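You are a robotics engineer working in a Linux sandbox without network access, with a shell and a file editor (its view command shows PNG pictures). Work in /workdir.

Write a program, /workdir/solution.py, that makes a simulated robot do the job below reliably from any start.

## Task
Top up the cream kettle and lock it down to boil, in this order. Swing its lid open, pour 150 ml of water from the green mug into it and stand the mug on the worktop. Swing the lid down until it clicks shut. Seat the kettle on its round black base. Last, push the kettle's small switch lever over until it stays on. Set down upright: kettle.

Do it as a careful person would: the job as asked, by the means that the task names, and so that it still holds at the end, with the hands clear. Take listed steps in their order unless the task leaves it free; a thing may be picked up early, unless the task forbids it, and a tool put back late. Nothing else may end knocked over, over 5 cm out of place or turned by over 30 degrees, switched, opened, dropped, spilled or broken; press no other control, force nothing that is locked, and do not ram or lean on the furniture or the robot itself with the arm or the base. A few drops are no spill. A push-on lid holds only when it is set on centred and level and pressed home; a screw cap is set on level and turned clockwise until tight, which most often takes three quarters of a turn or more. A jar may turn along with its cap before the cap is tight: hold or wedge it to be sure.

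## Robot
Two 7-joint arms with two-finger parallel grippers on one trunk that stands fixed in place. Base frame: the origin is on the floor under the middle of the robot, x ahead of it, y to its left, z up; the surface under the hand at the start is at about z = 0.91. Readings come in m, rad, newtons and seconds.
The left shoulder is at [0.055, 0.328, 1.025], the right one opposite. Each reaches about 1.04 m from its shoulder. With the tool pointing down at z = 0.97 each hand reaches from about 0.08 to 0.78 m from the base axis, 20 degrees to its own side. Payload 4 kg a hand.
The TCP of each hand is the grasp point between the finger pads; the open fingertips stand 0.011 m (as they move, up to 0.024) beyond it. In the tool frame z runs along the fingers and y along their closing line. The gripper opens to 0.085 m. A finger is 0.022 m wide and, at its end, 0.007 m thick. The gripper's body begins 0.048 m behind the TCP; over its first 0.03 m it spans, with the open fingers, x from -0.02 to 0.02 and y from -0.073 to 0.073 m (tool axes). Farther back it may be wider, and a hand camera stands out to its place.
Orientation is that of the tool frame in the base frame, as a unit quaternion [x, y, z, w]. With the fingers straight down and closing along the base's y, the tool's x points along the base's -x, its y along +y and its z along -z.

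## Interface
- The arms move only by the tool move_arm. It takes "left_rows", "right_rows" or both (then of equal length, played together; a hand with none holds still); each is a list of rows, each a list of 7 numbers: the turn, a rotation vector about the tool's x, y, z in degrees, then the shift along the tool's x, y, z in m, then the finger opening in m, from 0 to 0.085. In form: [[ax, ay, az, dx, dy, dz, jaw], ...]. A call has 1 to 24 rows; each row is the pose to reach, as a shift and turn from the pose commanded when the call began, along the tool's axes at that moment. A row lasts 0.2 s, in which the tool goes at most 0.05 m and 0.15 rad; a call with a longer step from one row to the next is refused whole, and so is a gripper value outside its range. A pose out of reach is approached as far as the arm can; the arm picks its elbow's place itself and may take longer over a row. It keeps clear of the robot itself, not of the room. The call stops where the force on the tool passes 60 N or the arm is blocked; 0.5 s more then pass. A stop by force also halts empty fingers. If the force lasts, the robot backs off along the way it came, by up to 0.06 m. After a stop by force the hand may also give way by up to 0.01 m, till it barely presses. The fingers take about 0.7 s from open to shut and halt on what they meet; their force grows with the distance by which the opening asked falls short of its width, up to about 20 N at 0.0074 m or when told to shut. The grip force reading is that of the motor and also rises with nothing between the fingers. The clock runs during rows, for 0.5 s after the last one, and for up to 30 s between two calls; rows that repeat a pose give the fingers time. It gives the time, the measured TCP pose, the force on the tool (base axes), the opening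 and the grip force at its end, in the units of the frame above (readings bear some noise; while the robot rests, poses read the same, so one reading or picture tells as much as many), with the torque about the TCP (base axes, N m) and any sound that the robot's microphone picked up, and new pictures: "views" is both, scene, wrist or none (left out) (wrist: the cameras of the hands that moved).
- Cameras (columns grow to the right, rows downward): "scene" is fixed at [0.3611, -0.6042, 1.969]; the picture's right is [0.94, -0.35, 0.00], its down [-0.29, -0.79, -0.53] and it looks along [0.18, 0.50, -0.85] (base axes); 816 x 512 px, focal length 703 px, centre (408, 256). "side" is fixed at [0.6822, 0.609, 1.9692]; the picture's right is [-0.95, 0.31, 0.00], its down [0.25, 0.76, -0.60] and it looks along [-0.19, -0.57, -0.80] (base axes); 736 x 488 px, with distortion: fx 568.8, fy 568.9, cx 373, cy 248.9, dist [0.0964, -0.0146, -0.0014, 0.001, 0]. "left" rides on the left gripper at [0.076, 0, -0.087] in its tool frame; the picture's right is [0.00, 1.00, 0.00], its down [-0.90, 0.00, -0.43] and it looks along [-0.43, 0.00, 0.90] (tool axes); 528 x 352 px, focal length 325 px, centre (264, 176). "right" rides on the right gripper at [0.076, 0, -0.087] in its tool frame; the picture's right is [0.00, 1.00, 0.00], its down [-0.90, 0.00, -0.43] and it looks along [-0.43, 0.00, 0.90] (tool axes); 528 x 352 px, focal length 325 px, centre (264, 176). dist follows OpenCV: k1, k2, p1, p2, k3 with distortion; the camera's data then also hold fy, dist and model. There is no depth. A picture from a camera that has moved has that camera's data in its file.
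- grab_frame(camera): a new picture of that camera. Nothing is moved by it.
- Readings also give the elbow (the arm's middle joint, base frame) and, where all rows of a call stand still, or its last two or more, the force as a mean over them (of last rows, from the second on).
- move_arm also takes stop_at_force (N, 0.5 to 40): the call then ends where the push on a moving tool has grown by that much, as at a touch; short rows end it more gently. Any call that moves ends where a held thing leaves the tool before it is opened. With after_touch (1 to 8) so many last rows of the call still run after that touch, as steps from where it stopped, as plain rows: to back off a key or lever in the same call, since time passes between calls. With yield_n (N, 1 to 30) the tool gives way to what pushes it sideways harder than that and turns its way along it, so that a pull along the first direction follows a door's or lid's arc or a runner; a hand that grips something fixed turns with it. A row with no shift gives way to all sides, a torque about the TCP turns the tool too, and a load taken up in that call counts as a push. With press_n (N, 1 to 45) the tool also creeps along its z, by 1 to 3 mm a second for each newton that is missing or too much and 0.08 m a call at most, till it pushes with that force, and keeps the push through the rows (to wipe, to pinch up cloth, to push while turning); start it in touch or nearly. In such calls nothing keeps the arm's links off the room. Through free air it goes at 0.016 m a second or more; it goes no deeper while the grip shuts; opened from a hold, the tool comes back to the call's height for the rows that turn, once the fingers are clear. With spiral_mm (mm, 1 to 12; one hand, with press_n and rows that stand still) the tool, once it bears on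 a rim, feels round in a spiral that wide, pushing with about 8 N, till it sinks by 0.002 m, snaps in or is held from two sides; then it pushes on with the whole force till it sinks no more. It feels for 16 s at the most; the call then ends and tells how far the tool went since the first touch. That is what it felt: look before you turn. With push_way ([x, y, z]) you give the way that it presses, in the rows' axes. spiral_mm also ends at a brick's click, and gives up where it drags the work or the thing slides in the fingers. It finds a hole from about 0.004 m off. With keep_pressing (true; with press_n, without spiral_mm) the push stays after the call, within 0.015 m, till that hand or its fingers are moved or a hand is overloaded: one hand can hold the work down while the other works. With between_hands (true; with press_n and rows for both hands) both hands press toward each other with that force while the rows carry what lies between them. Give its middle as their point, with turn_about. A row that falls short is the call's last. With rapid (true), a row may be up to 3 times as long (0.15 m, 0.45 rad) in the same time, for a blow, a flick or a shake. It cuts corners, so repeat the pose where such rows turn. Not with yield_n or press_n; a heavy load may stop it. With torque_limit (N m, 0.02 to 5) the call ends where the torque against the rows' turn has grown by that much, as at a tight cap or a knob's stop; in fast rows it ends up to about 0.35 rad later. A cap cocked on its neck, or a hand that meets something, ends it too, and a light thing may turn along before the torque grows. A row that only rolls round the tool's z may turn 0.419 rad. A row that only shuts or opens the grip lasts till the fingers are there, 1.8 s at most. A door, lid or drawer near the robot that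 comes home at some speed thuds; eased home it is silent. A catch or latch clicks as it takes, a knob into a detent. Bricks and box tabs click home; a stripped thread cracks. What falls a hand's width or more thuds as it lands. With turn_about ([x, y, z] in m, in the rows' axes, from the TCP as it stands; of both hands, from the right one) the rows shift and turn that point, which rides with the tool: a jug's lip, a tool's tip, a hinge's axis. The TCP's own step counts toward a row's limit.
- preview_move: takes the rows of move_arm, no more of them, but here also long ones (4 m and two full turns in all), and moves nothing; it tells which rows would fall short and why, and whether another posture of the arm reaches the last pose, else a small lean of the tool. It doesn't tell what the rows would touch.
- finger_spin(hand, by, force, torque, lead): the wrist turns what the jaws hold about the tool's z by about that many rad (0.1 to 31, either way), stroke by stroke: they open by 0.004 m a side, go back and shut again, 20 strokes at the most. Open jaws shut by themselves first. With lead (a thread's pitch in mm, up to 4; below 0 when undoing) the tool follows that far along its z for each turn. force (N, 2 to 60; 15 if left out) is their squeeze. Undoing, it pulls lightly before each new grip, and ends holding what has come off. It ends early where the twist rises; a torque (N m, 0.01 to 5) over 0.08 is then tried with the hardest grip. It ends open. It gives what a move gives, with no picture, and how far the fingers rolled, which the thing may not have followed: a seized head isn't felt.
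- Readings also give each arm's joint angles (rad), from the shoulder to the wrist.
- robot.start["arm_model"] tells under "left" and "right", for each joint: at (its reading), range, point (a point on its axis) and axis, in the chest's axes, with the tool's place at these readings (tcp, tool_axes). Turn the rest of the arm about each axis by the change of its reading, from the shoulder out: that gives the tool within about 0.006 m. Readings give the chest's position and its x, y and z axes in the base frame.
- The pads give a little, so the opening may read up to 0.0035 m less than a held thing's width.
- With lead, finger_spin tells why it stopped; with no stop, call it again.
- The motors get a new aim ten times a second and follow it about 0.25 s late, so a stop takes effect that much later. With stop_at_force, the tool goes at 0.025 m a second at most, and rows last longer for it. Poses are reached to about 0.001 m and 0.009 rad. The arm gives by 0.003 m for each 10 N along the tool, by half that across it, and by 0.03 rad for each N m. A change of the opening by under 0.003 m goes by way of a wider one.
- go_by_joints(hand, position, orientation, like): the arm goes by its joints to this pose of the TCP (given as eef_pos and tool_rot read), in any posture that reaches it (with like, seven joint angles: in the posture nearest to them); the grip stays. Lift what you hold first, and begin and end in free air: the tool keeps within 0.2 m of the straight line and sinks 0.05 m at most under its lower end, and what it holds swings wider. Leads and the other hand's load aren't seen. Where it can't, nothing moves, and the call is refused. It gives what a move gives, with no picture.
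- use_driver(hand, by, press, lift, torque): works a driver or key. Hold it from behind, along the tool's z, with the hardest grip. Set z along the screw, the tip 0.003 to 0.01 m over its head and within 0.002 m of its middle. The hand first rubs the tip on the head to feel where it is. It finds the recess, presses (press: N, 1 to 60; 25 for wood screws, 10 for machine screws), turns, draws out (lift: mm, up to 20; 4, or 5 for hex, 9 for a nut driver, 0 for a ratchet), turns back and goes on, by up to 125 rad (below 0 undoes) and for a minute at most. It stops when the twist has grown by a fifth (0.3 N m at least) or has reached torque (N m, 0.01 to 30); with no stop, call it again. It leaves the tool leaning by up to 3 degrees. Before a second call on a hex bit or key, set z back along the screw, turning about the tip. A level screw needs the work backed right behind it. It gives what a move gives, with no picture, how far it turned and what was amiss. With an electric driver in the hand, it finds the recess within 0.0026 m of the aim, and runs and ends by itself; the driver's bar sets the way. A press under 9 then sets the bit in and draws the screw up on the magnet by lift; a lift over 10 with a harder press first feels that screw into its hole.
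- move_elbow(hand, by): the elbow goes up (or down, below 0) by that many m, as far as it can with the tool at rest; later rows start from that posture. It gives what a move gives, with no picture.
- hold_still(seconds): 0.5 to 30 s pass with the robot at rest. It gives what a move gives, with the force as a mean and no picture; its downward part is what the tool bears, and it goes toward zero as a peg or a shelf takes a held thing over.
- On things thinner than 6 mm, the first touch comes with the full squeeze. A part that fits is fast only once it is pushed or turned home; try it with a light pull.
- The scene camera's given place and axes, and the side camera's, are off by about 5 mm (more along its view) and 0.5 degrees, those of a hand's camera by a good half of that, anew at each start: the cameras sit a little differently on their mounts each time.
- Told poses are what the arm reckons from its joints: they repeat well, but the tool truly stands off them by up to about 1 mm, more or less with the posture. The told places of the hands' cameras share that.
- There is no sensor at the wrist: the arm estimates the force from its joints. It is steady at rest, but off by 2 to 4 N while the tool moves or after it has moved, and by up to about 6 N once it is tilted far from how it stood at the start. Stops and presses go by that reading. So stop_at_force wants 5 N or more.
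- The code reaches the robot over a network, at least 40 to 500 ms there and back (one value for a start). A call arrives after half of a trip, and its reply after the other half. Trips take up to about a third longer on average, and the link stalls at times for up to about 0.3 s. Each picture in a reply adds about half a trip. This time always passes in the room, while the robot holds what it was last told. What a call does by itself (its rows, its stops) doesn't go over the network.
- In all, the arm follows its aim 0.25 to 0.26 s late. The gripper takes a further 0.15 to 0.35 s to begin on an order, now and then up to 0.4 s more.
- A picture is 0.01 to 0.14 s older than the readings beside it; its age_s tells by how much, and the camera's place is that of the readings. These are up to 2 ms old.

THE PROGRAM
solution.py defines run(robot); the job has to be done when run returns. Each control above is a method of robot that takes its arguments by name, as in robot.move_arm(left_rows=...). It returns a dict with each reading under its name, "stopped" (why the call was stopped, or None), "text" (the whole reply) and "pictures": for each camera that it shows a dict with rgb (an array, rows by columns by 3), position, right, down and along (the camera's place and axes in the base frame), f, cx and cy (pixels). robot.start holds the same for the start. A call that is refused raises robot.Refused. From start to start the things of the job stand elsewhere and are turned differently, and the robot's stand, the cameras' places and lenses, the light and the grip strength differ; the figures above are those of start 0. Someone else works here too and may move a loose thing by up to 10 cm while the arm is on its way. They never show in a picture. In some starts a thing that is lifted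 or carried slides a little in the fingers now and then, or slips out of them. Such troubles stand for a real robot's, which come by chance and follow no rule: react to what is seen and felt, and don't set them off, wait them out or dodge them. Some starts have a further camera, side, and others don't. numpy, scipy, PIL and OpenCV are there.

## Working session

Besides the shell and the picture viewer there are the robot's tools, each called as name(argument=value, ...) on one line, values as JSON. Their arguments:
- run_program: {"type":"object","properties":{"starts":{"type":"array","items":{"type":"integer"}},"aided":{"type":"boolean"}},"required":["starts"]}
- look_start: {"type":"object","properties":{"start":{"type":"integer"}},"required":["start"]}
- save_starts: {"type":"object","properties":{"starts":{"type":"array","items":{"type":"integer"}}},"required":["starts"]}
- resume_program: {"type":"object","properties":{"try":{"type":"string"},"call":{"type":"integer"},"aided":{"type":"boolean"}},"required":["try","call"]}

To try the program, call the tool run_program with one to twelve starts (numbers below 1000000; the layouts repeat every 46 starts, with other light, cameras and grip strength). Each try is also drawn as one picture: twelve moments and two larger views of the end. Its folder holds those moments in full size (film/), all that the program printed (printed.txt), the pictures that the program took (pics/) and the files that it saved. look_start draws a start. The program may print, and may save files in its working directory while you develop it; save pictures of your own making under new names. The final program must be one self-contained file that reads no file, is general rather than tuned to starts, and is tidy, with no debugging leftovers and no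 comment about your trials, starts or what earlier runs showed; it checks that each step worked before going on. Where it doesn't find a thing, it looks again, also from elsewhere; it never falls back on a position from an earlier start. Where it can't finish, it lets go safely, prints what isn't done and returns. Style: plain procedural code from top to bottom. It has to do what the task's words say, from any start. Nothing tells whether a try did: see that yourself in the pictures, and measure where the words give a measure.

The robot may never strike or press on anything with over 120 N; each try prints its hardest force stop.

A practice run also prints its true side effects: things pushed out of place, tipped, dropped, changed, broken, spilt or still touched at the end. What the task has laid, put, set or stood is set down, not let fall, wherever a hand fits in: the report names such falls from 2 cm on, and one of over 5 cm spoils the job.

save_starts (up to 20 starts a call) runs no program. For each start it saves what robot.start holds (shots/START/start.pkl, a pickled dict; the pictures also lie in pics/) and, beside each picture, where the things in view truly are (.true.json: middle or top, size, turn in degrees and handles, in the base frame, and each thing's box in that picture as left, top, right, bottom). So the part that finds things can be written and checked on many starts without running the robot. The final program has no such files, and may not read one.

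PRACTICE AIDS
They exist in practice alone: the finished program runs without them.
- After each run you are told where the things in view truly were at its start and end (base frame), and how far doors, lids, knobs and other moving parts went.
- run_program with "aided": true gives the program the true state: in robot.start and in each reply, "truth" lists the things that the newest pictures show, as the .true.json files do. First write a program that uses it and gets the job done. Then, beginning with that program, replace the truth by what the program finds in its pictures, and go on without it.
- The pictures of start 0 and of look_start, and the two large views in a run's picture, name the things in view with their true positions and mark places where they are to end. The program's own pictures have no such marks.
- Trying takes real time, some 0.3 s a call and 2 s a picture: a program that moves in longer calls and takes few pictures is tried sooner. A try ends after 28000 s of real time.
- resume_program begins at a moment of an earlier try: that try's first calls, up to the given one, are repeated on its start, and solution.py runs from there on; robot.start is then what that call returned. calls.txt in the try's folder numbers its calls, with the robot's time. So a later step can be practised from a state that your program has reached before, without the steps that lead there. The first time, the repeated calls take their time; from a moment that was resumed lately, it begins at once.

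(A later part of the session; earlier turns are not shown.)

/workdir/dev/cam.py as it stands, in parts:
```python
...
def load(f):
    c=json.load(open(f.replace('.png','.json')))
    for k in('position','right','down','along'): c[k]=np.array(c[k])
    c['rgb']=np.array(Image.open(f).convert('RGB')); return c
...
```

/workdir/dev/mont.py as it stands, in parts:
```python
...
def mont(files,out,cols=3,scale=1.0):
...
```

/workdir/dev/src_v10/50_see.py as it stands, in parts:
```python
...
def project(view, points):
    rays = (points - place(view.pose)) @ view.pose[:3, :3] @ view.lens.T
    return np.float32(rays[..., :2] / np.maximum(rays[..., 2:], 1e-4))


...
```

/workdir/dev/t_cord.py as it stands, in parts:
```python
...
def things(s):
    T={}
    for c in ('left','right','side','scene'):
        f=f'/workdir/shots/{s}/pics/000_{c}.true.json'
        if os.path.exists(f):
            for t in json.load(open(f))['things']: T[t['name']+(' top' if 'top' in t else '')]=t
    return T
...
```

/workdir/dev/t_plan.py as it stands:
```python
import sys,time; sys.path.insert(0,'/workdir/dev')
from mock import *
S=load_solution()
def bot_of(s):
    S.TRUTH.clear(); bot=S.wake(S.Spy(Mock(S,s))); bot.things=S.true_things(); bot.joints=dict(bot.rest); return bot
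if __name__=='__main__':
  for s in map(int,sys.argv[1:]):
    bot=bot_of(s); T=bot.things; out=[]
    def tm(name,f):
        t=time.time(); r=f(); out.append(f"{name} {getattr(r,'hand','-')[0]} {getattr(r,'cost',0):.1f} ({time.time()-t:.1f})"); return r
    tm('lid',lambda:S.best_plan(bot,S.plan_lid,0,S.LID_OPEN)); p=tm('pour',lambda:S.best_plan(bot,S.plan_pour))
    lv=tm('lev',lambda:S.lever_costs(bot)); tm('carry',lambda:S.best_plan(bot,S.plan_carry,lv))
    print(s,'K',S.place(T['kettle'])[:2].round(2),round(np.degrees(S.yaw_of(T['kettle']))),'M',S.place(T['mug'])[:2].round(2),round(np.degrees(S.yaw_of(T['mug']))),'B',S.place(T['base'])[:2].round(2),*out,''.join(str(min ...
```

View /workdir/runs/053_start542356/film.png

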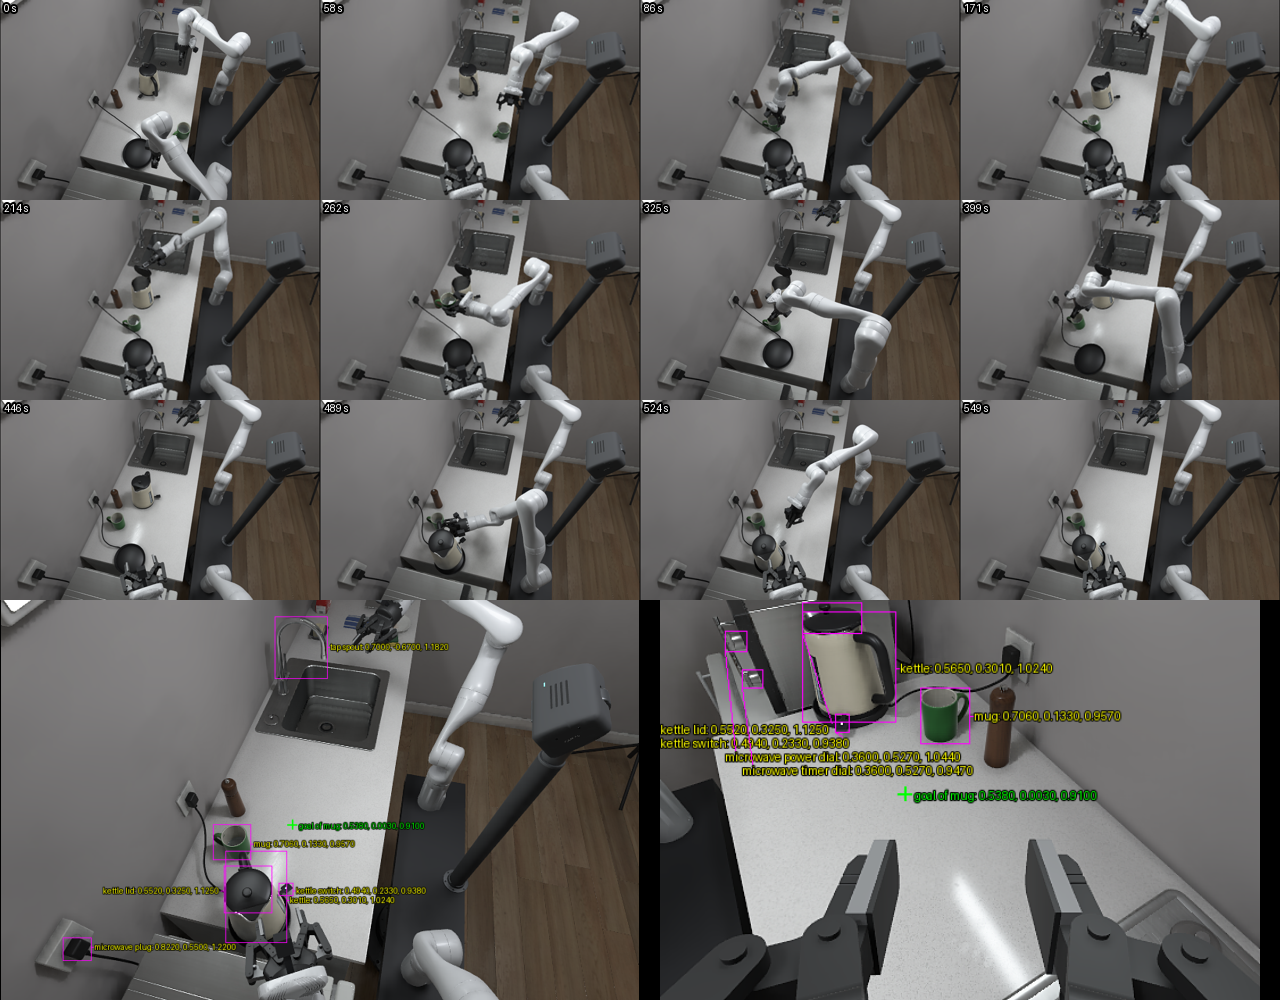

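```bash
cd /workdir; ls runs/053_start542356 runs/053_start542356/film; ls runs/053_start542356/pics | grep png | tr '\n' ' '; cat runs/053_start542356/printed.txt; cut -c1-110 runs/053_start542356/calls.txt | head -150; cat dev/crop.py; cat dev/mont.py
```

```text
runs/053_start542356:
calls.txt
film
film.png
pics
printed.txt
solution.py

runs/053_start542356/film:
00_0s.png
01_58s.png
02_86s.png
03_171s.png
04_214s.png
05_262s.png
06_325s.png
07_399s.png
08_446s.png
09_489s.png
10_524s.png
11_549s.png
000_left.png 000_right.png 000_scene.png 000_side.png 010_scene.png 011_right.png 012_left.png 013_side.png 019_scene.png 020_right.png 021_left.png 022_side.png 025_scene.png 026_right.png 027_left.png 028_side.png 032_right.png 034_right.png 039_right.png 049_scene.png 050_right.png 051_left.png 052_side.png 060_scene.png 061_right.png 062_left.png 063_side.png 065_scene.png 066_right.png 067_left.png 068_side.png 081_scene.png 082_right.png 083_left.png 084_side.png 089_scene.png 090_right.png 091_left.png 092_side.png 094_scene.png 095_right.png 096_left.png 097_side.png 109_scene.png 110_right.png 111_left.png 112_side.png 117_scene.png 118_right.png 119_left.png 120_side.png 122_scene.png 123_right.png 124_left.png 125_side.png 128_right.png 132_right.png 133_scene.png 134_right.png 135_left.png 136_side.png 139_right.png 140_scene.png 141_right.png 142_left.png 143_side.png 150_right.png 153_right.png 161_scene.png 162_right.png 163_left.png 164_side.png 168_scene.png 169_right.png 170_left.png 171_side.png 173_scene.png 174_right.png 175_left.png 176_side.png 179_left.png 181_left.png 184_left.png 192_scene.png 193_right.png 194_left.png 195_side.png 199_scene.png 200_right.png 201_left.png 202_side.png 204_scene.png 205_right.png 206_left.png 207_side.png 210_left.png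 212_left.png 215_left.png 223_scene.png 224_right.png 225_left.png 226_side.png 231_scene.png 232_right.png 233_left.png 234_side.png 236_scene.png 237_right.png 238_left.png 239_side.png 249_scene.png 250_right.png 251_left.png 252_side.png 257_scene.png 258_right.png 259_left.png 260_side.png 262_scene.png 263_right.png 264_left.png 265_side.png 270_scene.png 271_right.png 272_left.png 273_side.png 276_scene.png 277_right.png 278_left.png 279_side.png 282_scene.png 283_right.png 284_left.png 285_side.png 292_scene.png 293_right.png 294_left.png 295_side.png 299_scene.png 300_right.png 301_left.png 302_side.png 304_scene.png 305_right.png 306_left.png 307_side.png 312_right.png 315_scene.png 316_right.png 317_left.png 318_side.png Done, with 143 ml poured.
1 3.3 s go_by_joints
2 5.1 s go_by_joints
3 6.4 s hold_still
4 10.1 s go_by_joints
5 19.2 s go_by_joints
6 20.4 s hold_still
7 20.6 s grab_frame
8 20.8 s grab_frame
9 21.1 s grab_frame
10 21.3 s grab_frame
11 52.2 s move_arm
12 56.7 s go_by_joints
13 57.9 s hold_still
14 58.1 s grab_frame
15 58.3 s grab_frame
16 58.6 s grab_frame
17 58.8 s grab_frame
18 64.2 s move_arm
19 64.3 s grab_frame
20 64.5 s grab_frame
21 64.8 s grab_frame
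22 65.0 s grab_frame
23 69.8 s move_arm
24 71.8 s move_arm
25 72.0 s grab_frame
26 73.6 s move_arm
27 73.8 s grab_frame
28 79.6 s move_arm
29 81.0 s move_arm
30 82.2 s move_arm
31 82.4 s grab_frame
32 83.8 s move_arm
33 85.6 s move_arm
34 87.7 s move_arm
35 90.3 s move_arm
36 92.8 s go_by_joints
37 95.4 s go_by_joints
38 96.6 s hold_still
39 96.8 s grab_frame
40 97.0 s grab_frame
41 97.2 s grab_frame
42 97.5 s grab_frame
43 129.0 s move_arm
44 134.1 s go_by_joints
45 138.8 s go_by_joints
46 141.0 s go_by_joints
47 142.3 s hold_still
48 142.4 s grab_frame
49 142.7 s grab_frame
50 142.9 s grab_frame
51 143.1 s grab_frame
52 148.6 s move_arm
53 148.8 s grab_frame
54 149.0 s grab_frame
55 149.3 s grab_frame
56 149.5 s grab_frame
57 153.5 s move_arm
58 155.6 s move_arm
59 161.2 s move_arm
60 163.1 s move_arm
61 164.5 s move_arm
62 167.2 s move_arm
63 171.5 s go_by_joints
64 179.9 s go_by_joints
65 181.1 s hold_still
66 181.3 s grab_frame
67 181.5 s grab_frame
68 181.8 s grab_frame
69 182.1 s grab_frame
70 190.2 s move_arm
71 194.7 s go_by_joints
72 195.9 s hold_still
73 196.1 s grab_frame
74 196.3 s grab_frame
75 196.5 s grab_frame
76 196.8 s grab_frame
77 202.1 s move_arm
78 202.2 s grab_frame
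79 202.5 s grab_frame
80 202.7 s grab_frame
81 202.9 s grab_frame
82 206.6 s move_arm
83 208.5 s move_arm
84 213.6 s move_arm
85 215.2 s move_arm
86 216.5 s move_arm
87 218.8 s move_arm
88 222.1 s go_by_joints
89 225.3 s go_by_joints
90 226.6 s hold_still
91 226.8 s grab_frame
92 227.0 s grab_frame
93 227.2 s grab_frame
94 227.5 s grab_frame
95 230.1 s move_arm
96 240.1 s go_by_joints
97 241.4 s hold_still
98 241.5 s grab_frame
99 241.8 s grab_frame
100 242.0 s grab_frame
101 242.2 s grab_frame
102 247.1 s move_arm
103 247.3 s grab_frame
104 247.5 s grab_frame
105 247.8 s grab_frame
106 248.0 s grab_frame
107 252.7 s move_arm
108 254.6 s move_arm
109 254.8 s grab_frame
110 259.7 s move_arm
111 261.9 s hold_still
112 262.1 s grab_frame
113 262.4 s grab_frame
114 262.6 s grab_frame
115 262.9 s grab_frame
116 263.1 s grab_frame
117 267.6 s move_arm
118 269.8 s hold_still
119 269.9 s grab_frame
120 270.2 s grab_frame
121 270.5 s grab_frame
122 270.7 s grab_frame
123 271.0 s grab_frame
124 272.5 s move_arm
125 275.5 s move_arm
126 281.0 s move_arm
127 283.2 s move_arm
128 285.4 s hold_still
129 285.5 s grab_frame
130 289.9 s move_arm
131 294.6 s move_arm
132 294.7 s grab_frame
133 295.9 s move_arm
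134 298.2 s move_arm
135 299.4 s move_arm
136 301.9 s move_arm
137 311.9 s go_by_joints
138 313.1 s hold_still
139 313.3 s grab_frame
140 313.5 s grab_frame
141 313.8 s grab_frame
142 314.0 s grab_frame
143 319.1 s move_arm
144 323.4 s go_by_joints
145 324.7 s hold_still
146 324.8 s grab_frame
147 325.1 s grab_frame
148 325.3 s grab_frame
149 325.6 s grab_frame
150 331.1 s move_arm
# crop.py out x y z half cols files... : crops of the program's pictures round a point
import sys,json,numpy as np
from PIL import Image,ImageDraw
out=sys.argv[1]; P=np.array(list(map(float,sys.argv[2:5]))); half=float(sys.argv[5]); cols=int(sys.argv[6]); F=sys.argv[7:]; N=min(1280//cols,480)
M=Image.new('RGB',(N*cols,N*((len(F)+cols-1)//cols)))
for k,f in enumerate(F):
    f='/workdir/runs/'+f if not f.startswith('/') else f
    c=json.load(open(f+'.json')); d=P-c['position']; z=d@c['along']; u=c['cx']+c['f']*(d@c['right'])/z; v=c['cy']+c['f']*(d@c['down'])/z; h=c['f']*half/z
    im=Image.open(f+'.png').convert('RGB').transform((N,N),Image.EXTENT,(u-h,v-h,u+h,v+h),Image.BICUBIC).point(lambda x:255*(x/255)**0.6)
    ImageDraw.Draw(im).text((3,3),f.split('/')[-3][-8:]+' '+f.split('/')[-1],fill=(255,255,0)); M.paste(im,(N*(k%cols),N*(k//cols)))
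M.save(out)
import sys
from PIL import Image, ImageDraw
def mont(files,out,cols=3,scale=1.0):
    ims=[Image.open(f).convert('RGB') if isinstance(f,str) else Image.fromarray(f) for f in files]
    ims=[i.resize((int(i.width*scale),int(i.height*scale)),Image.LANCZOS) for i in ims]
    w=max(i.width for i in ims);h=max(i.height for i in ims)
    M=Image.new('RGB',(w*cols,h*((len(ims)+cols-1)//cols)))
    for k,i in enumerate(ims):
        if isinstance(files[k],str): ImageDraw.Draw(i).text((3,3),files[k].split('/')[-1],fill=(255,255,0))
        M.paste(i,(w*(k%cols),h*(k//cols)))
    M.save(out)
if __name__=='__main__':
    mont(sys.argv[4:],sys.argv[1],int(sys.argv[2]),float(sys.argv[3]))
```

```bash
cd /workdir/dev; R=053_start542356/pics; python3 crop.py /tmp/a.png 0.63 0.2 0.93 0.28 4 $R/013_side $R/052_side $R/164_side $R/176_side $R/195_side $R/202_side $R/207_side $R/226_side $R/252_side $R/273_side $R/279_side $R/295_side; sed -n 150,215p ../runs/053_start542356/calls.txt | grep -v grab | tr '\n' ';'; cat ../runs/053_start542356/pics/179_left.json
```

```text
150 331.1 s move_arm;155 336.6 s move_arm;156 338.4 s move_arm;158 340.1 s move_arm;160 344.3 s move_arm;161 345.6 s move_arm;163 347.3 s move_arm;164 349.2 s move_arm;165 351.3 s move_arm;166 354.1 s move_arm;167 358.5 s go_by_joints;168 359.8 s hold_still;173 366.4 s move_arm;174 370.3 s go_by_joints;175 371.6 s hold_still;180 377.8 s move_arm;185 383.4 s move_arm;186 385.1 s move_arm;188 386.9 s move_arm;190 390.0 s move_arm;191 391.2 s move_arm;193 393.0 s move_arm;194 395.1 s move_arm;195 396.4 s move_arm;196 399.0 s move_arm;197 403.0 s go_by_joints;198 404.2 s hold_still;203 409.9 s move_arm;204 413.1 s go_by_joints;205 416.2 s go_by_joints;206 417.4 s hold_still;211 422.6 s move_arm;{"position": [0.6144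, 0.1109, 1.0948], "right": [-0.3664, -0.9304, 0.0017], "down": [-0.9304, 0.3664, 0.0119], "along": [-0.0117, 0.0029, -0.9999], "f": 325.2, "cx": 264.0, "cy": 176.0, "age_s": 0.029}
```

View /tmp/a.png

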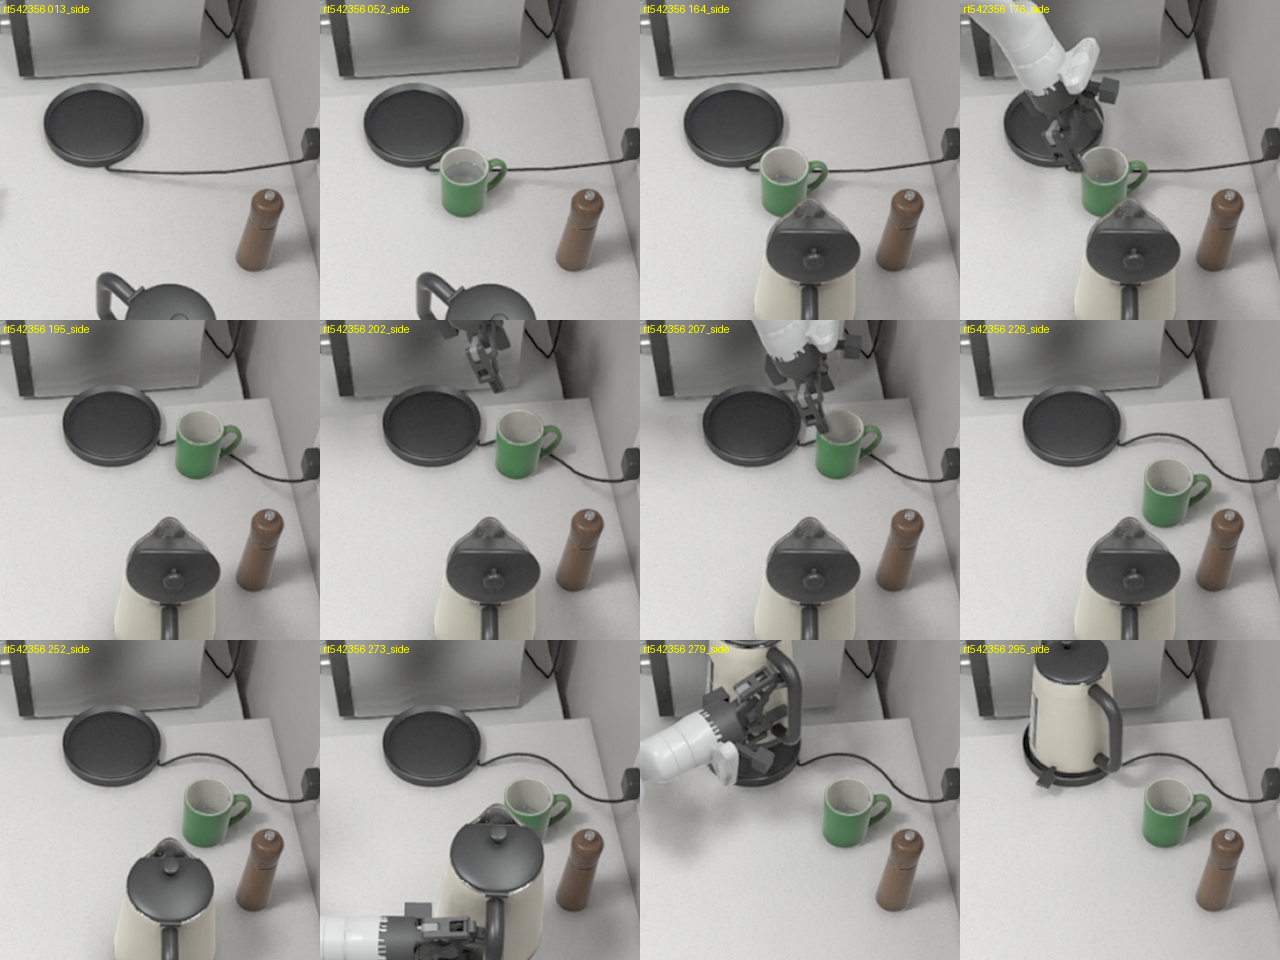

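```bash
cd /workdir/dev; ls src; cat t_cord.py; echo ------; cat t_plug.py; echo -----; cat t_job.py; echo ----; cat mock.py; ls ../shots | tr '\n' ' '; nproc
```

```text
10_head.py
20_geom.py
30_arm.py
40_move.py
50_see.py
60_plan.py
70_job.py
import json,os,numpy as np
def things(s):
    T={}
    for c in ('left','right','side','scene'):
        f=f'/workdir/shots/{s}/pics/000_{c}.true.json'
        if os.path.exists(f):
            for t in json.load(open(f))['things']: T[t['name']+(' top' if 'top' in t else '')]=t
    return T
if __name__=='__main__':
  rows=[]
  for s in range(36):
    T=things(s); b=T['kettle base top']; C=np.array(T['microwave power dial']['centre'])-[0.36,0.527,0]+[0.228,0.3785,0] if 'microwave power dial' in T else np.array(T['left kitchen unit worktop top']['top'])-[0.31,-0.375,0]
    p=C[:2]+[0.605,-0.30]; d=p-b['top'][:2]; th=(b['yaw']-90-np.degrees(np.arctan2(d[1],d[0]))+180)%360-180
    rows.append((abs(th),s,round(th),round(np.linalg.norm(d),3),b['top'][:2],round(np.degrees(np.arctan2(d[1],d[0])))))
  for r in sorted(rows)[::-1][:22]: print(r[1:])
------
from t_arr import *
import cam,cv2,mont,itertools
ims=[]
for s in (25,18,0,3,5,7,9,11):
    bot=bot_of(s); K=bot.things['kitchen']; c=cam.load(f'/workdir/shots/{s}/pics/000_scene.png')
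    lo,hi=np.array([0.588,-0.318,0.15]),np.array([0.612,-0.282,0.19])
    P=S.apply(K,np.array(list(itertools.product(*zip(lo,hi))))); uv=cam.project(c,P); o=uv.mean(0).astype(int)-40
    if o.min()<0: continue
    im=cv2.resize((255*(c['rgb'][o[1]:o[1]+80,o[0]:o[0]+80]/255)**0.7).astype(np.uint8),None,fx=4,fy=4,interpolation=cv2.INTER_CUBIC)
    for u in (uv-o)*4: cv2.circle(im,(int(u[0]),int(u[1])),2,(255,0,0),-1)
    ims.append(im)
mont.mont(ims,'/workdir/view/m.png',4,0.8)
-----
# dry run of the whole job on the kinematic mock, with an ideal world; seeds >=100 mix layouts and move a thing on the way
from t_plan import *
def layout(s):
    S.TRUTH.clear(); S._things(start_of(s)); return S.true_things()
L=[layout(s) for s in range(36)]
RAD=dict(kettle=S.kettle_balls(),mug=S.mug_balls(),base=np.array([[0,0,0,0.09]]))
def free(T,n,gap):
    b=S.SimpleNamespace(things=T,lid=0); d,a,_=S.apply(np.linalg.inv(T['kitchen']),S.place(T[n])); r=0.05 if n=='mug' else 0.09
    return d>r and -0.782+r<a<-r and S.rooms_along([T[n]],RAD[n],S.things_solids(b,n))[0]>gap
def mixed(rng):
    while True:
        T=dict(L[rng.integers(36)])
        for n in RAD:
            o=L[rng.integers(36)]; p=S.place(o[n])-S.place(o['kitchen'])+S.place(T['kitchen'])+rng.normal(0,0.015,3); T[n]=S.standing(*p[:2],rng.uniform(-3.14,3.14)*(n!='base'))
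        if all(free(T,n,0.02) for n in RAD) and all(S.place(T[n])[0]<max(S.place(o[n])[0] for o in L)+0.01 for n in RAD): return T
def sh(T): return ' '.join(f"{n[:3]}({S.place(p)[0]:.3f},{S.place(p)[1]:.3f},{np.degrees(S.yaw_of(p)):.0f})" for n,p in T.items() if n!='mill')
def dry(s):
    rng=np.random.default_rng(s); T=L[s] if s<100 else mixed(rng) if s%2 else L[s//2%36]
    m=Mock(S,s%36); W=dict(water=200,when=rng.choice([1,1,1,2,2,3,4,5,6]) if s>=100 else 99); acts=[]; B=[]
    def observe(bot,**c):
        if not bot.things: bot.things=dict(T); B.append(bot)
        return {**bot.things,**c}
    def tip(bot,*a): S._tip(bot,*a); W['water']=50
    def swing(bot,a): S._swing(bot,a); bot.clicks=a<0
    def begin(bot,plan,name):
        who=sys._getframe(1).f_code.co_name.replace('reach',sys._getframe(2).f_code.co_name)[:5]
        acts.append(f"{who}:{getattr(plan,'hand','-')[0]}{plan.cost:.1f}"); S._begin(bot,plan,name)
        if len(acts)==W['when'] and who!='switc':
            n=name if rng.random()<0.7 else rng.choice(list(RAD))
            for _ in range(50):
                p=S.adjusted(bot.things[n],[*rng.uniform(0.05,0.1)*S.heading(rng.uniform(0,6.28)),0,0,rng.uniform(-0.5,0.5)])
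                if free({**bot.things,n:p},n,0.01): bot.things={**bot.things,n:p}; acts.append('*'+n); break
    def note(bot,r):
        S._note(bot,r)
        for h in S.HANDS: bot.force[h]=np.array([0,0,-300*r[h+'_eef_pos'][2]])
        return r
    S.observe,S.check_hold,S.gauge,S.tip_mug,S.swing_lid,S.note,S.begin=observe,lambda *a:0,lambda b,h,g:(g,W['water']),tip,swing,note,begin
    S.lamp_is_lit=lambda *a:True; S.steer_kettle=getattr(S,'_steer',S.steer_kettle); said=[]
    def say(*a):
        t=' '.join(a)
        if 'not where' not in t: said.append(t)
        if len(said)>1 and t.startswith('Could'): raise KeyboardInterrupt
    S.print=say; t=time.time()
    try: S._run(m)
    except KeyboardInterrupt: pass
    ok=said==['Done, with 150 ml poured.']
    print(s,'ok' if ok else 'FAIL','cpu',round(time.time()-t),*acts,*([] if ok else [said,'FROM',sh(T),'NOW',sh(B[0].things)]),flush=True)
    return B[0]
S._tip,S._swing,S._note,S._begin=S.tip_mug,S.swing_lid,S.note,S.begin
if __name__=='__main__':
    for s in map(int,sys.argv[1:]): dry(s)
----
import sys,pickle,json,os,importlib.util,numpy as np
from scipy.spatial.transform import Rotation
sys.path.insert(0,'/workdir/dev')
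def load_solution(path=os.environ.get('SOL','/workdir/solution.py')):
    os.makedirs('/tmp/mock',exist_ok=True); os.chdir('/tmp/mock')
    sp=importlib.util.spec_from_file_location('sol',path); m=importlib.util.module_from_spec(sp); sp.loader.exec_module(m); return m
def start_of(s):
    d=pickle.load(open(f'/workdir/shots/{s}/start.pkl','rb')); d['truth']=[]
    for c in['left','right','side','scene']: d['truth']+=json.load(open(f'/workdir/shots/{s}/pics/000_{c}.true.json'))['things']
    return d
class Mock:
    class Refused(Exception): pass
    def __init__(s,S,start):
        s.S=S; s.start=start_of(start); s.arm={h:S.read_arm(s.start,h) for h in S.HANDS}
        s.q={h:np.array(s.start[h+'_joint angles']) for h in S.HANDS}; s.w={h:0.085 for h in S.HANDS}; s.t=0
    def reply(s,text=''):
        r=dict(stopped=None,text=text,t=round(s.t,1),pictures={})
        for h in s.S.HANDS:
            T=s.S.forward(s.arm[h],s.q[h])[0][0]
            r.update({h+'_eef_pos':T[:3,3].round(4).tolist(),h+'_tool_rot':Rotation.from_matrix(T[:3,:3]).as_quat().tolist(),h+'_joint angles':s.q[h].tolist(),h+'_gripper_width':s.w[h],h+'_ft_force':[0,0,0],h+'_wrist_torque':[0,0,0],h+'_finger_force':0})
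        return r
    def move_arm(s,**k):
        text=''
        for h in s.S.HANDS:
            if h+'_rows' in k:
                T0=s.S.forward(s.arm[h],s.q[h])[0][0]
                for row in k[h+'_rows']:
                    q,miss=s.S.follow(s.arm[h],s.q[h][None],T0@s.S.make_pose(row[3:6],np.radians(row[:3])),4); s.q[h]=q[0]; s.w[h]=row[6]; s.t+=0.2
                    if miss[0]>0.003 or (np.abs(q[0])>3.05).any(): text='out of reach'
        return s.reply(text)
    def go_by_joints(s,hand,like,**k): s.q[hand]=np.array(like); s.t+=3; return s.reply()
    def hold_still(s,**k): return s.reply()
    def grab_frame(s,camera): return dict(stopped=None,text='',pictures={camera:s.start['pictures'][camera]})
if __name__=='__main__':
    S=load_solution()
    for st in sys.argv[1:]:
        try: S.TRUTH.clear(); S.run(Mock(S,int(st))); print(st,'ok',end='; ')
        except AssertionError as e: print(st,'no',e,end='; ')
def resumed(S,run,call):
    import re
    m=Mock(S,int(run.split('start')[1].split('_')[0])%46)
    for l in open(f'/workdir/runs/{run}/log.txt'):
        g=re.match(r' +#(\d+) .*? ([lr]) \[.* w ([\d.]+) .* q (\[[^]]*\])',l)
        if g and int(g[1])<=call: h={'l':'left','r':'right'}[g[2]]; m.q[h]=np.array(eval(g[4])); m.w[h]=float(g[3])
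    m.start.update({k:v for k,v in m.reply().items() if k!='pictures'}); return m
def why(S,arm,q,path,solids,balls):
    """follow a path from q; report the worst clearance, miss and joint slack"""
    q=q[None].copy(); worst=(1,); miss=0; slack=(9,)
    for n,T in enumerate([path[0]]+S.in_steps(path,0.05,0.25)):
        q,m=S.follow(arm,q,T,3); miss=max(miss,m[0]); t,p,a=S.forward(arm,q)
        lc,lr=S.link_balls(p,a); C=np.vstack([S.apply(t[0],balls[:,:3]),lc[0]]); R=np.r_[balls[:,3],lr+0.015]
        for i,so in enumerate(solids):
            d=S.distance_to(so,C)-R; j=d.argmin(); worst=min(worst,(round(float(d[j]),3),'step',n,'solid',i,so[0],S.place(so[1]).round(2).tolist(),balls[j].round(3).tolist() if j<len(balls) else 'link%d'%(j-len(balls))))
        sl=np.minimum(q[0]-arm.low,arm.high-q[0]); slack=min(slack,(round(float(sl.min()),2),'j%d'%(sl.argmin()+1),n))
    return worst,'miss',round(float(miss),3),slack
0 1 10 100 11 12 13 14 15 16 17 18 19 2 20 21 22 23 24 25 26 27 28 29 3 30 31 32 33 34 35 36 37 38 39 4 40 41 42 43 44 45 46001 4605 463 47 5 6 7 8 9 920004 2
```

```bash
cd /workdir/dev; cat t_arr.py | head -30; echo ----; cat t_plan.py | head -30; echo ---; cat cam.py; cat build.sh; cat stub.py | head -60
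```

```text
from t_plan import *
ps=lambda T:f"({S.place(T)[0]:.2f},{S.place(T)[1]:.2f},{np.degrees(S.yaw_of(T)):.0f})"
ch=lambda p: f"{p.hand[0]}{p.cost:.1f}" if np.isfinite(p.cost) else 'XXXX'
def trial(bot,tag):
    T=bot.things; t=time.time(); out=[f"{tag} K{ps(T['kettle'])} M{ps(T['mug'])} B{ps(T['base'])[:-3]})"]
    for i in range(5):
        m=S.move_before_filling(bot)
        if not m: break
        T[m.thing]=m.goal; out.append(m.thing[0].upper()+ch(m))
    p=S.best_plan(bot,S.plan_pour); out.append(f'lid '+ch(S.best_plan(bot,S.plan_lid,0,S.LID_OPEN))+' pour '+ch(p)); bot.lid=S.LID_OPEN
    out.append('shut '+ch(S.best_plan(bot,S.plan_lid,S.LID_OPEN,0))); bot.lid=0
    for i in range(4):
        m=S.move_before_carrying(bot)
        if not m: break
        T[m.thing]=m.goal; out.append(m.thing[0].upper()+ch(m)+ps(m.goal))
    lv=S.lever_costs(bot); c=S.best_plan(bot,S.plan_carry,lv)
    out.append('carry '+ch(c))
    if np.isfinite(c.cost): out.append('press '+ch(S.best_plan(bot,S.plan_press,kettle=S.seat_pose(bot,c.yaw))))
    print(*out,f'{time.time()-t:.0f}s',flush=True)
def random_bot(n):
    r=np.random.default_rng(n); bot=bot_of(int(r.integers(36))); T=bot.things; C=S.place(T['kitchen'])
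    rel=lambda b,k: S.place(b.things[k])-S.place(b.things['kitchen'])
    while 1:
        for k in('kettle','mug','base'): T[k]=S.standing(*(C+REL[k][r.integers(36)])[:2]+r.normal(0,0.03,2),r.uniform(-np.pi,np.pi)*(k!='base'))
        ok=S.rooms_along([T['kettle']],S.kettle_balls(),S.things_solids(bot,'kettle'))[0]>0.01 and S.rooms_along([T['mug']],S.mug_balls(),S.things_solids(bot,'mug'))[0]>0.03
        if ok and S.place(T['kettle'])[0]<0.82 and S.place(T['base'])[0]<min(0.92,C[0]+0.531) and S.place(T['mug'])[0]<0.66: return bot
if __name__=='__main__':
    if int(sys.argv[-1])>=100:
        B=[bot_of(s) for s in range(36)]; REL={k:[S.place(b.things[k])-S.place(b.things['kitchen']) for b in B] for k in('kettle','mug','base')}
    for s in map(int,sys.argv[1:]): trial(bot_of(s) if s<100 else random_bot(s),s)
----
import sys,time; sys.path.insert(0,'/workdir/dev')
from mock import *
S=load_solution()
def bot_of(s):
    S.TRUTH.clear(); bot=S.wake(S.Spy(Mock(S,s))); bot.things=S.true_things(); bot.joints=dict(bot.rest); return bot
if __name__=='__main__':
  for s in map(int,sys.argv[1:]):
    bot=bot_of(s); T=bot.things; out=[]
    def tm(name,f):
        t=time.time(); r=f(); out.append(f"{name} {getattr(r,'hand','-')[0]} {getattr(r,'cost',0):.1f} ({time.time()-t:.1f})"); return r
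    tm('lid',lambda:S.best_plan(bot,S.plan_lid,0,S.LID_OPEN)); p=tm('pour',lambda:S.best_plan(bot,S.plan_pour))
    lv=tm('lev',lambda:S.lever_costs(bot)); tm('carry',lambda:S.best_plan(bot,S.plan_carry,lv))
    print(s,'K',S.place(T['kettle'])[:2].round(2),round(np.degrees(S.yaw_of(T['kettle']))),'M',S.place(T['mug'])[:2].round(2),round(np.degrees(S.yaw_of(T['mug']))),'B',S.place(T['base'])[:2].round(2),*out,''.join(str(min(9,int(c))) if np.isfinite(c) else '.' for c in lv.values()),flush=True)
---
import numpy as np, json, cv2
from PIL import Image
def load(f):
    c=json.load(open(f.replace('.png','.json')))
    for k in('position','right','down','along'): c[k]=np.array(c[k])
    c['rgb']=np.array(Image.open(f).convert('RGB')); return c
def project(c,P):
    d=np.asarray(P,float)-c['position']; z=d@c['along']; x=d@c['right']/z; y=d@c['down']/z
    if c.get('dist') is not None:
        k1,k2,p1,p2,k3=c['dist']; r=x*x+y*y; s=1+k1*r+k2*r*r+k3*r**3
        x,y=x*s+2*p1*x*y+p2*(r+2*x*x),y*s+p1*(r+2*y*y)+2*p2*x*y
    return np.stack([c['cx']+c['f']*x,c['cy']+c.get('fy',c['f'])*y],-1)
def ray(c,u,v):
    x,y=(u-c['cx'])/c['f'],(v-c['cy'])/c.get('fy',c['f'])
    if c.get('dist') is not None:
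        x,y=cv2.undistortPoints(np.array([[[x,y]]],float),np.eye(3),np.array(c['dist'],float)).ravel()
    return c['along']+x*c['right']+y*c['down']
def onplane(c,u,v,p0,n):
    d=ray(c,u,v); n=np.array(n,float); return c['position']+d*((np.array(p0)-c['position'])@n)/(d@n)
def rectify(c,o,ex,ey,xr,yr,res=3000,grid=0.01):
    xs=np.arange(xr[0],xr[1],1/res); ys=np.arange(yr[1],yr[0],-1/res)
    P=np.array(o)+xs[None,:,None]*np.array(ex)+ys[:,None,None]*np.array(ey)
    uv=project(c,P).astype(np.float32)-0.5
    im=cv2.remap(c['rgb'],uv[...,0],uv[...,1],cv2.INTER_CUBIC)
    im=(255*(im/255.)**0.7).astype(np.uint8)
    ov=im.copy()
    for g in np.arange(np.ceil(xr[0]/grid),xr[1]/grid):
        u=int(round((g*grid-xr[0])*res)); cv2.line(ov,(u,0),(u,len(ys)),(0,255,255) if g%5 else (255,0,0),1)
    for g in np.arange(np.ceil(yr[0]/grid),yr[1]/grid):
        v=int(round((yr[1]-g*grid)*res)); cv2.line(ov,(0,v),(len(xs),v),(0,255,255) if g%5 else (255,0,0),1)
    im=cv2.addWeighted(im,0.72,ov,0.28,0)
    for g in np.arange(np.ceil(xr[0]/grid),xr[1]/grid):
        if g%5==0: cv2.putText(im,f'{g*grid*1000:.0f}',(int((g*grid-xr[0])*res)+2,12),0,0.4,(255,255,0))
    for g in np.arange(np.ceil(yr[0]/grid),yr[1]/grid):
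        if g%5==0: cv2.putText(im,f'{g*grid*1000:.0f}',(0,int((yr[1]-g*grid)*res)-2),0,0.4,(255,255,0))
    return im
#!/bin/bash
# build.sh [extra dev files...]  : concatenates dev/src/*.py (+ extras) into solution.py
cd /workdir; python3 - "$@" <<'P'
import sys,glob
parts=[open(f).read().strip('\n') for f in sorted(glob.glob('dev/src/*.py'))+sys.argv[1:]]
open('solution.py','w').write('\n\n\n'.join(parts)+'\n')
P
python3 -m py_compile solution.py
# ---- development only: vision by truth
_sys.path.insert(0,'/workdir/dev')
def off_seat(bot,k): return np.linalg.norm((place(k)-place(bot.things['base']))[:2])
def _state(bot):
    bot.lid=LID_OPEN*(TRUTH['kettle lid']['now']>40); bot.lever=LEVER_ON*(TRUTH.get('kettle switch',{'now':0})['now']>7)
    dbg('    K',show(true_kettle()),'lid',TRUTH['kettle lid']['now'],'sw',TRUTH.get('kettle switch',{}).get('now'),'M',TRUTH['mug']['centre'],TRUTH['mug']['yaw'],TRUTH['mug']['tilt'])
def survey(bot):
    for c in bot.cameras: bot.robot.grab_frame(camera=c)
    T=true_things()
    for k in T:
        if k in bot.things and gap_between(T[k],bot.things[k])[0]>0.012: bot.seen_close.discard(k); dbg('    moved',k)
    bot.things=T; _state(bot)
def look(bot,hand,name):
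    bot.robot.grab_frame(camera=hand); bot.things[name]=true_things()[name]; bot.seen_close.add(name); _state(bot)
def watch(bot,name):
    for c in bot.cameras: bot.robot.grab_frame(camera=c)
    if gap_between(true_things()[name],bot.things[name])[0]>0.012: raise Setback('moved')
def gauge(bot,hand,grip):
    import level
    c=dict(bot.robot.grab_frame(camera=hand)['pictures'][hand])
    for k in('position','right','down','along'): c[k]=np.array(c[k])
    M=bot.tool[hand]@np.linalg.inv(grip)
    p,z,x,e,e2,im=level.fit(c,apply(M,UP*0.095)); w=(0.089+z)*np.pi*0.035**2*1e6
    dbg('    gauge',p[:3]-apply(M,UP*0.095),np.degrees(p[3:]),'ml',w,x,'truth',TRUTH['mug']['centre'],TRUTH['mug']['tilt'],'exp',apply(M,[0.019,0,0.0475]))
    return grip,w
```

```bash
cd /workdir/dev; cat > t_cv.py <<'E'
import sys,cam,cv2,mont,numpy as np
from t_cord import things
ims=[]
for s in map(int,sys.argv[2:]):
    T=things(s); b=np.array(T['kettle base top']['top']); C=np.array(T['left kitchen unit worktop top']['top'])-[0.31,-0.375,0]
    c=cam.load(f'/workdir/shots/{s}/pics/000_{sys.argv[1]}.png')
    P=C+[0.42,-0.24,0.05]; uv=cam.project(c,P[None])[0]; z=(P-c['position'])@c['along']; h=c['f']*0.27/z
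    from PIL import Image,ImageDraw
    im=Image.fromarray(c['rgb']).transform((256,256),Image.EXTENT,(uv[0]-h,uv[1]-h,uv[0]+h,uv[1]+h),Image.BICUBIC).point(lambda x:255*(x/255)**0.6)
    ImageDraw.Draw(im).text((3,3),str(s),fill=(255,0,0)); ims.append(np.array(im))
mont.mont(ims,'/tmp/a.png',6,1.0)
E
python3 t_cv.py scene $(seq 0 23); cp /tmp/a.png /tmp/b.png; python3 t_cv.py scene $(seq 24 45)
```

```text
Traceback (most recent call last):
  File "/workdir/dev/t_cv.py", line 5, in <module>
    T=things(s); b=np.array(T['kettle base top']['top']); C=np.array(T['left kitchen unit worktop top']['top'])-[0.31,-0.375,0]
                                                                     ~^^^^^^^^^^^^^^^^^^^^^^^^^^^^^^^^^
KeyError: 'left kitchen unit worktop top'
```

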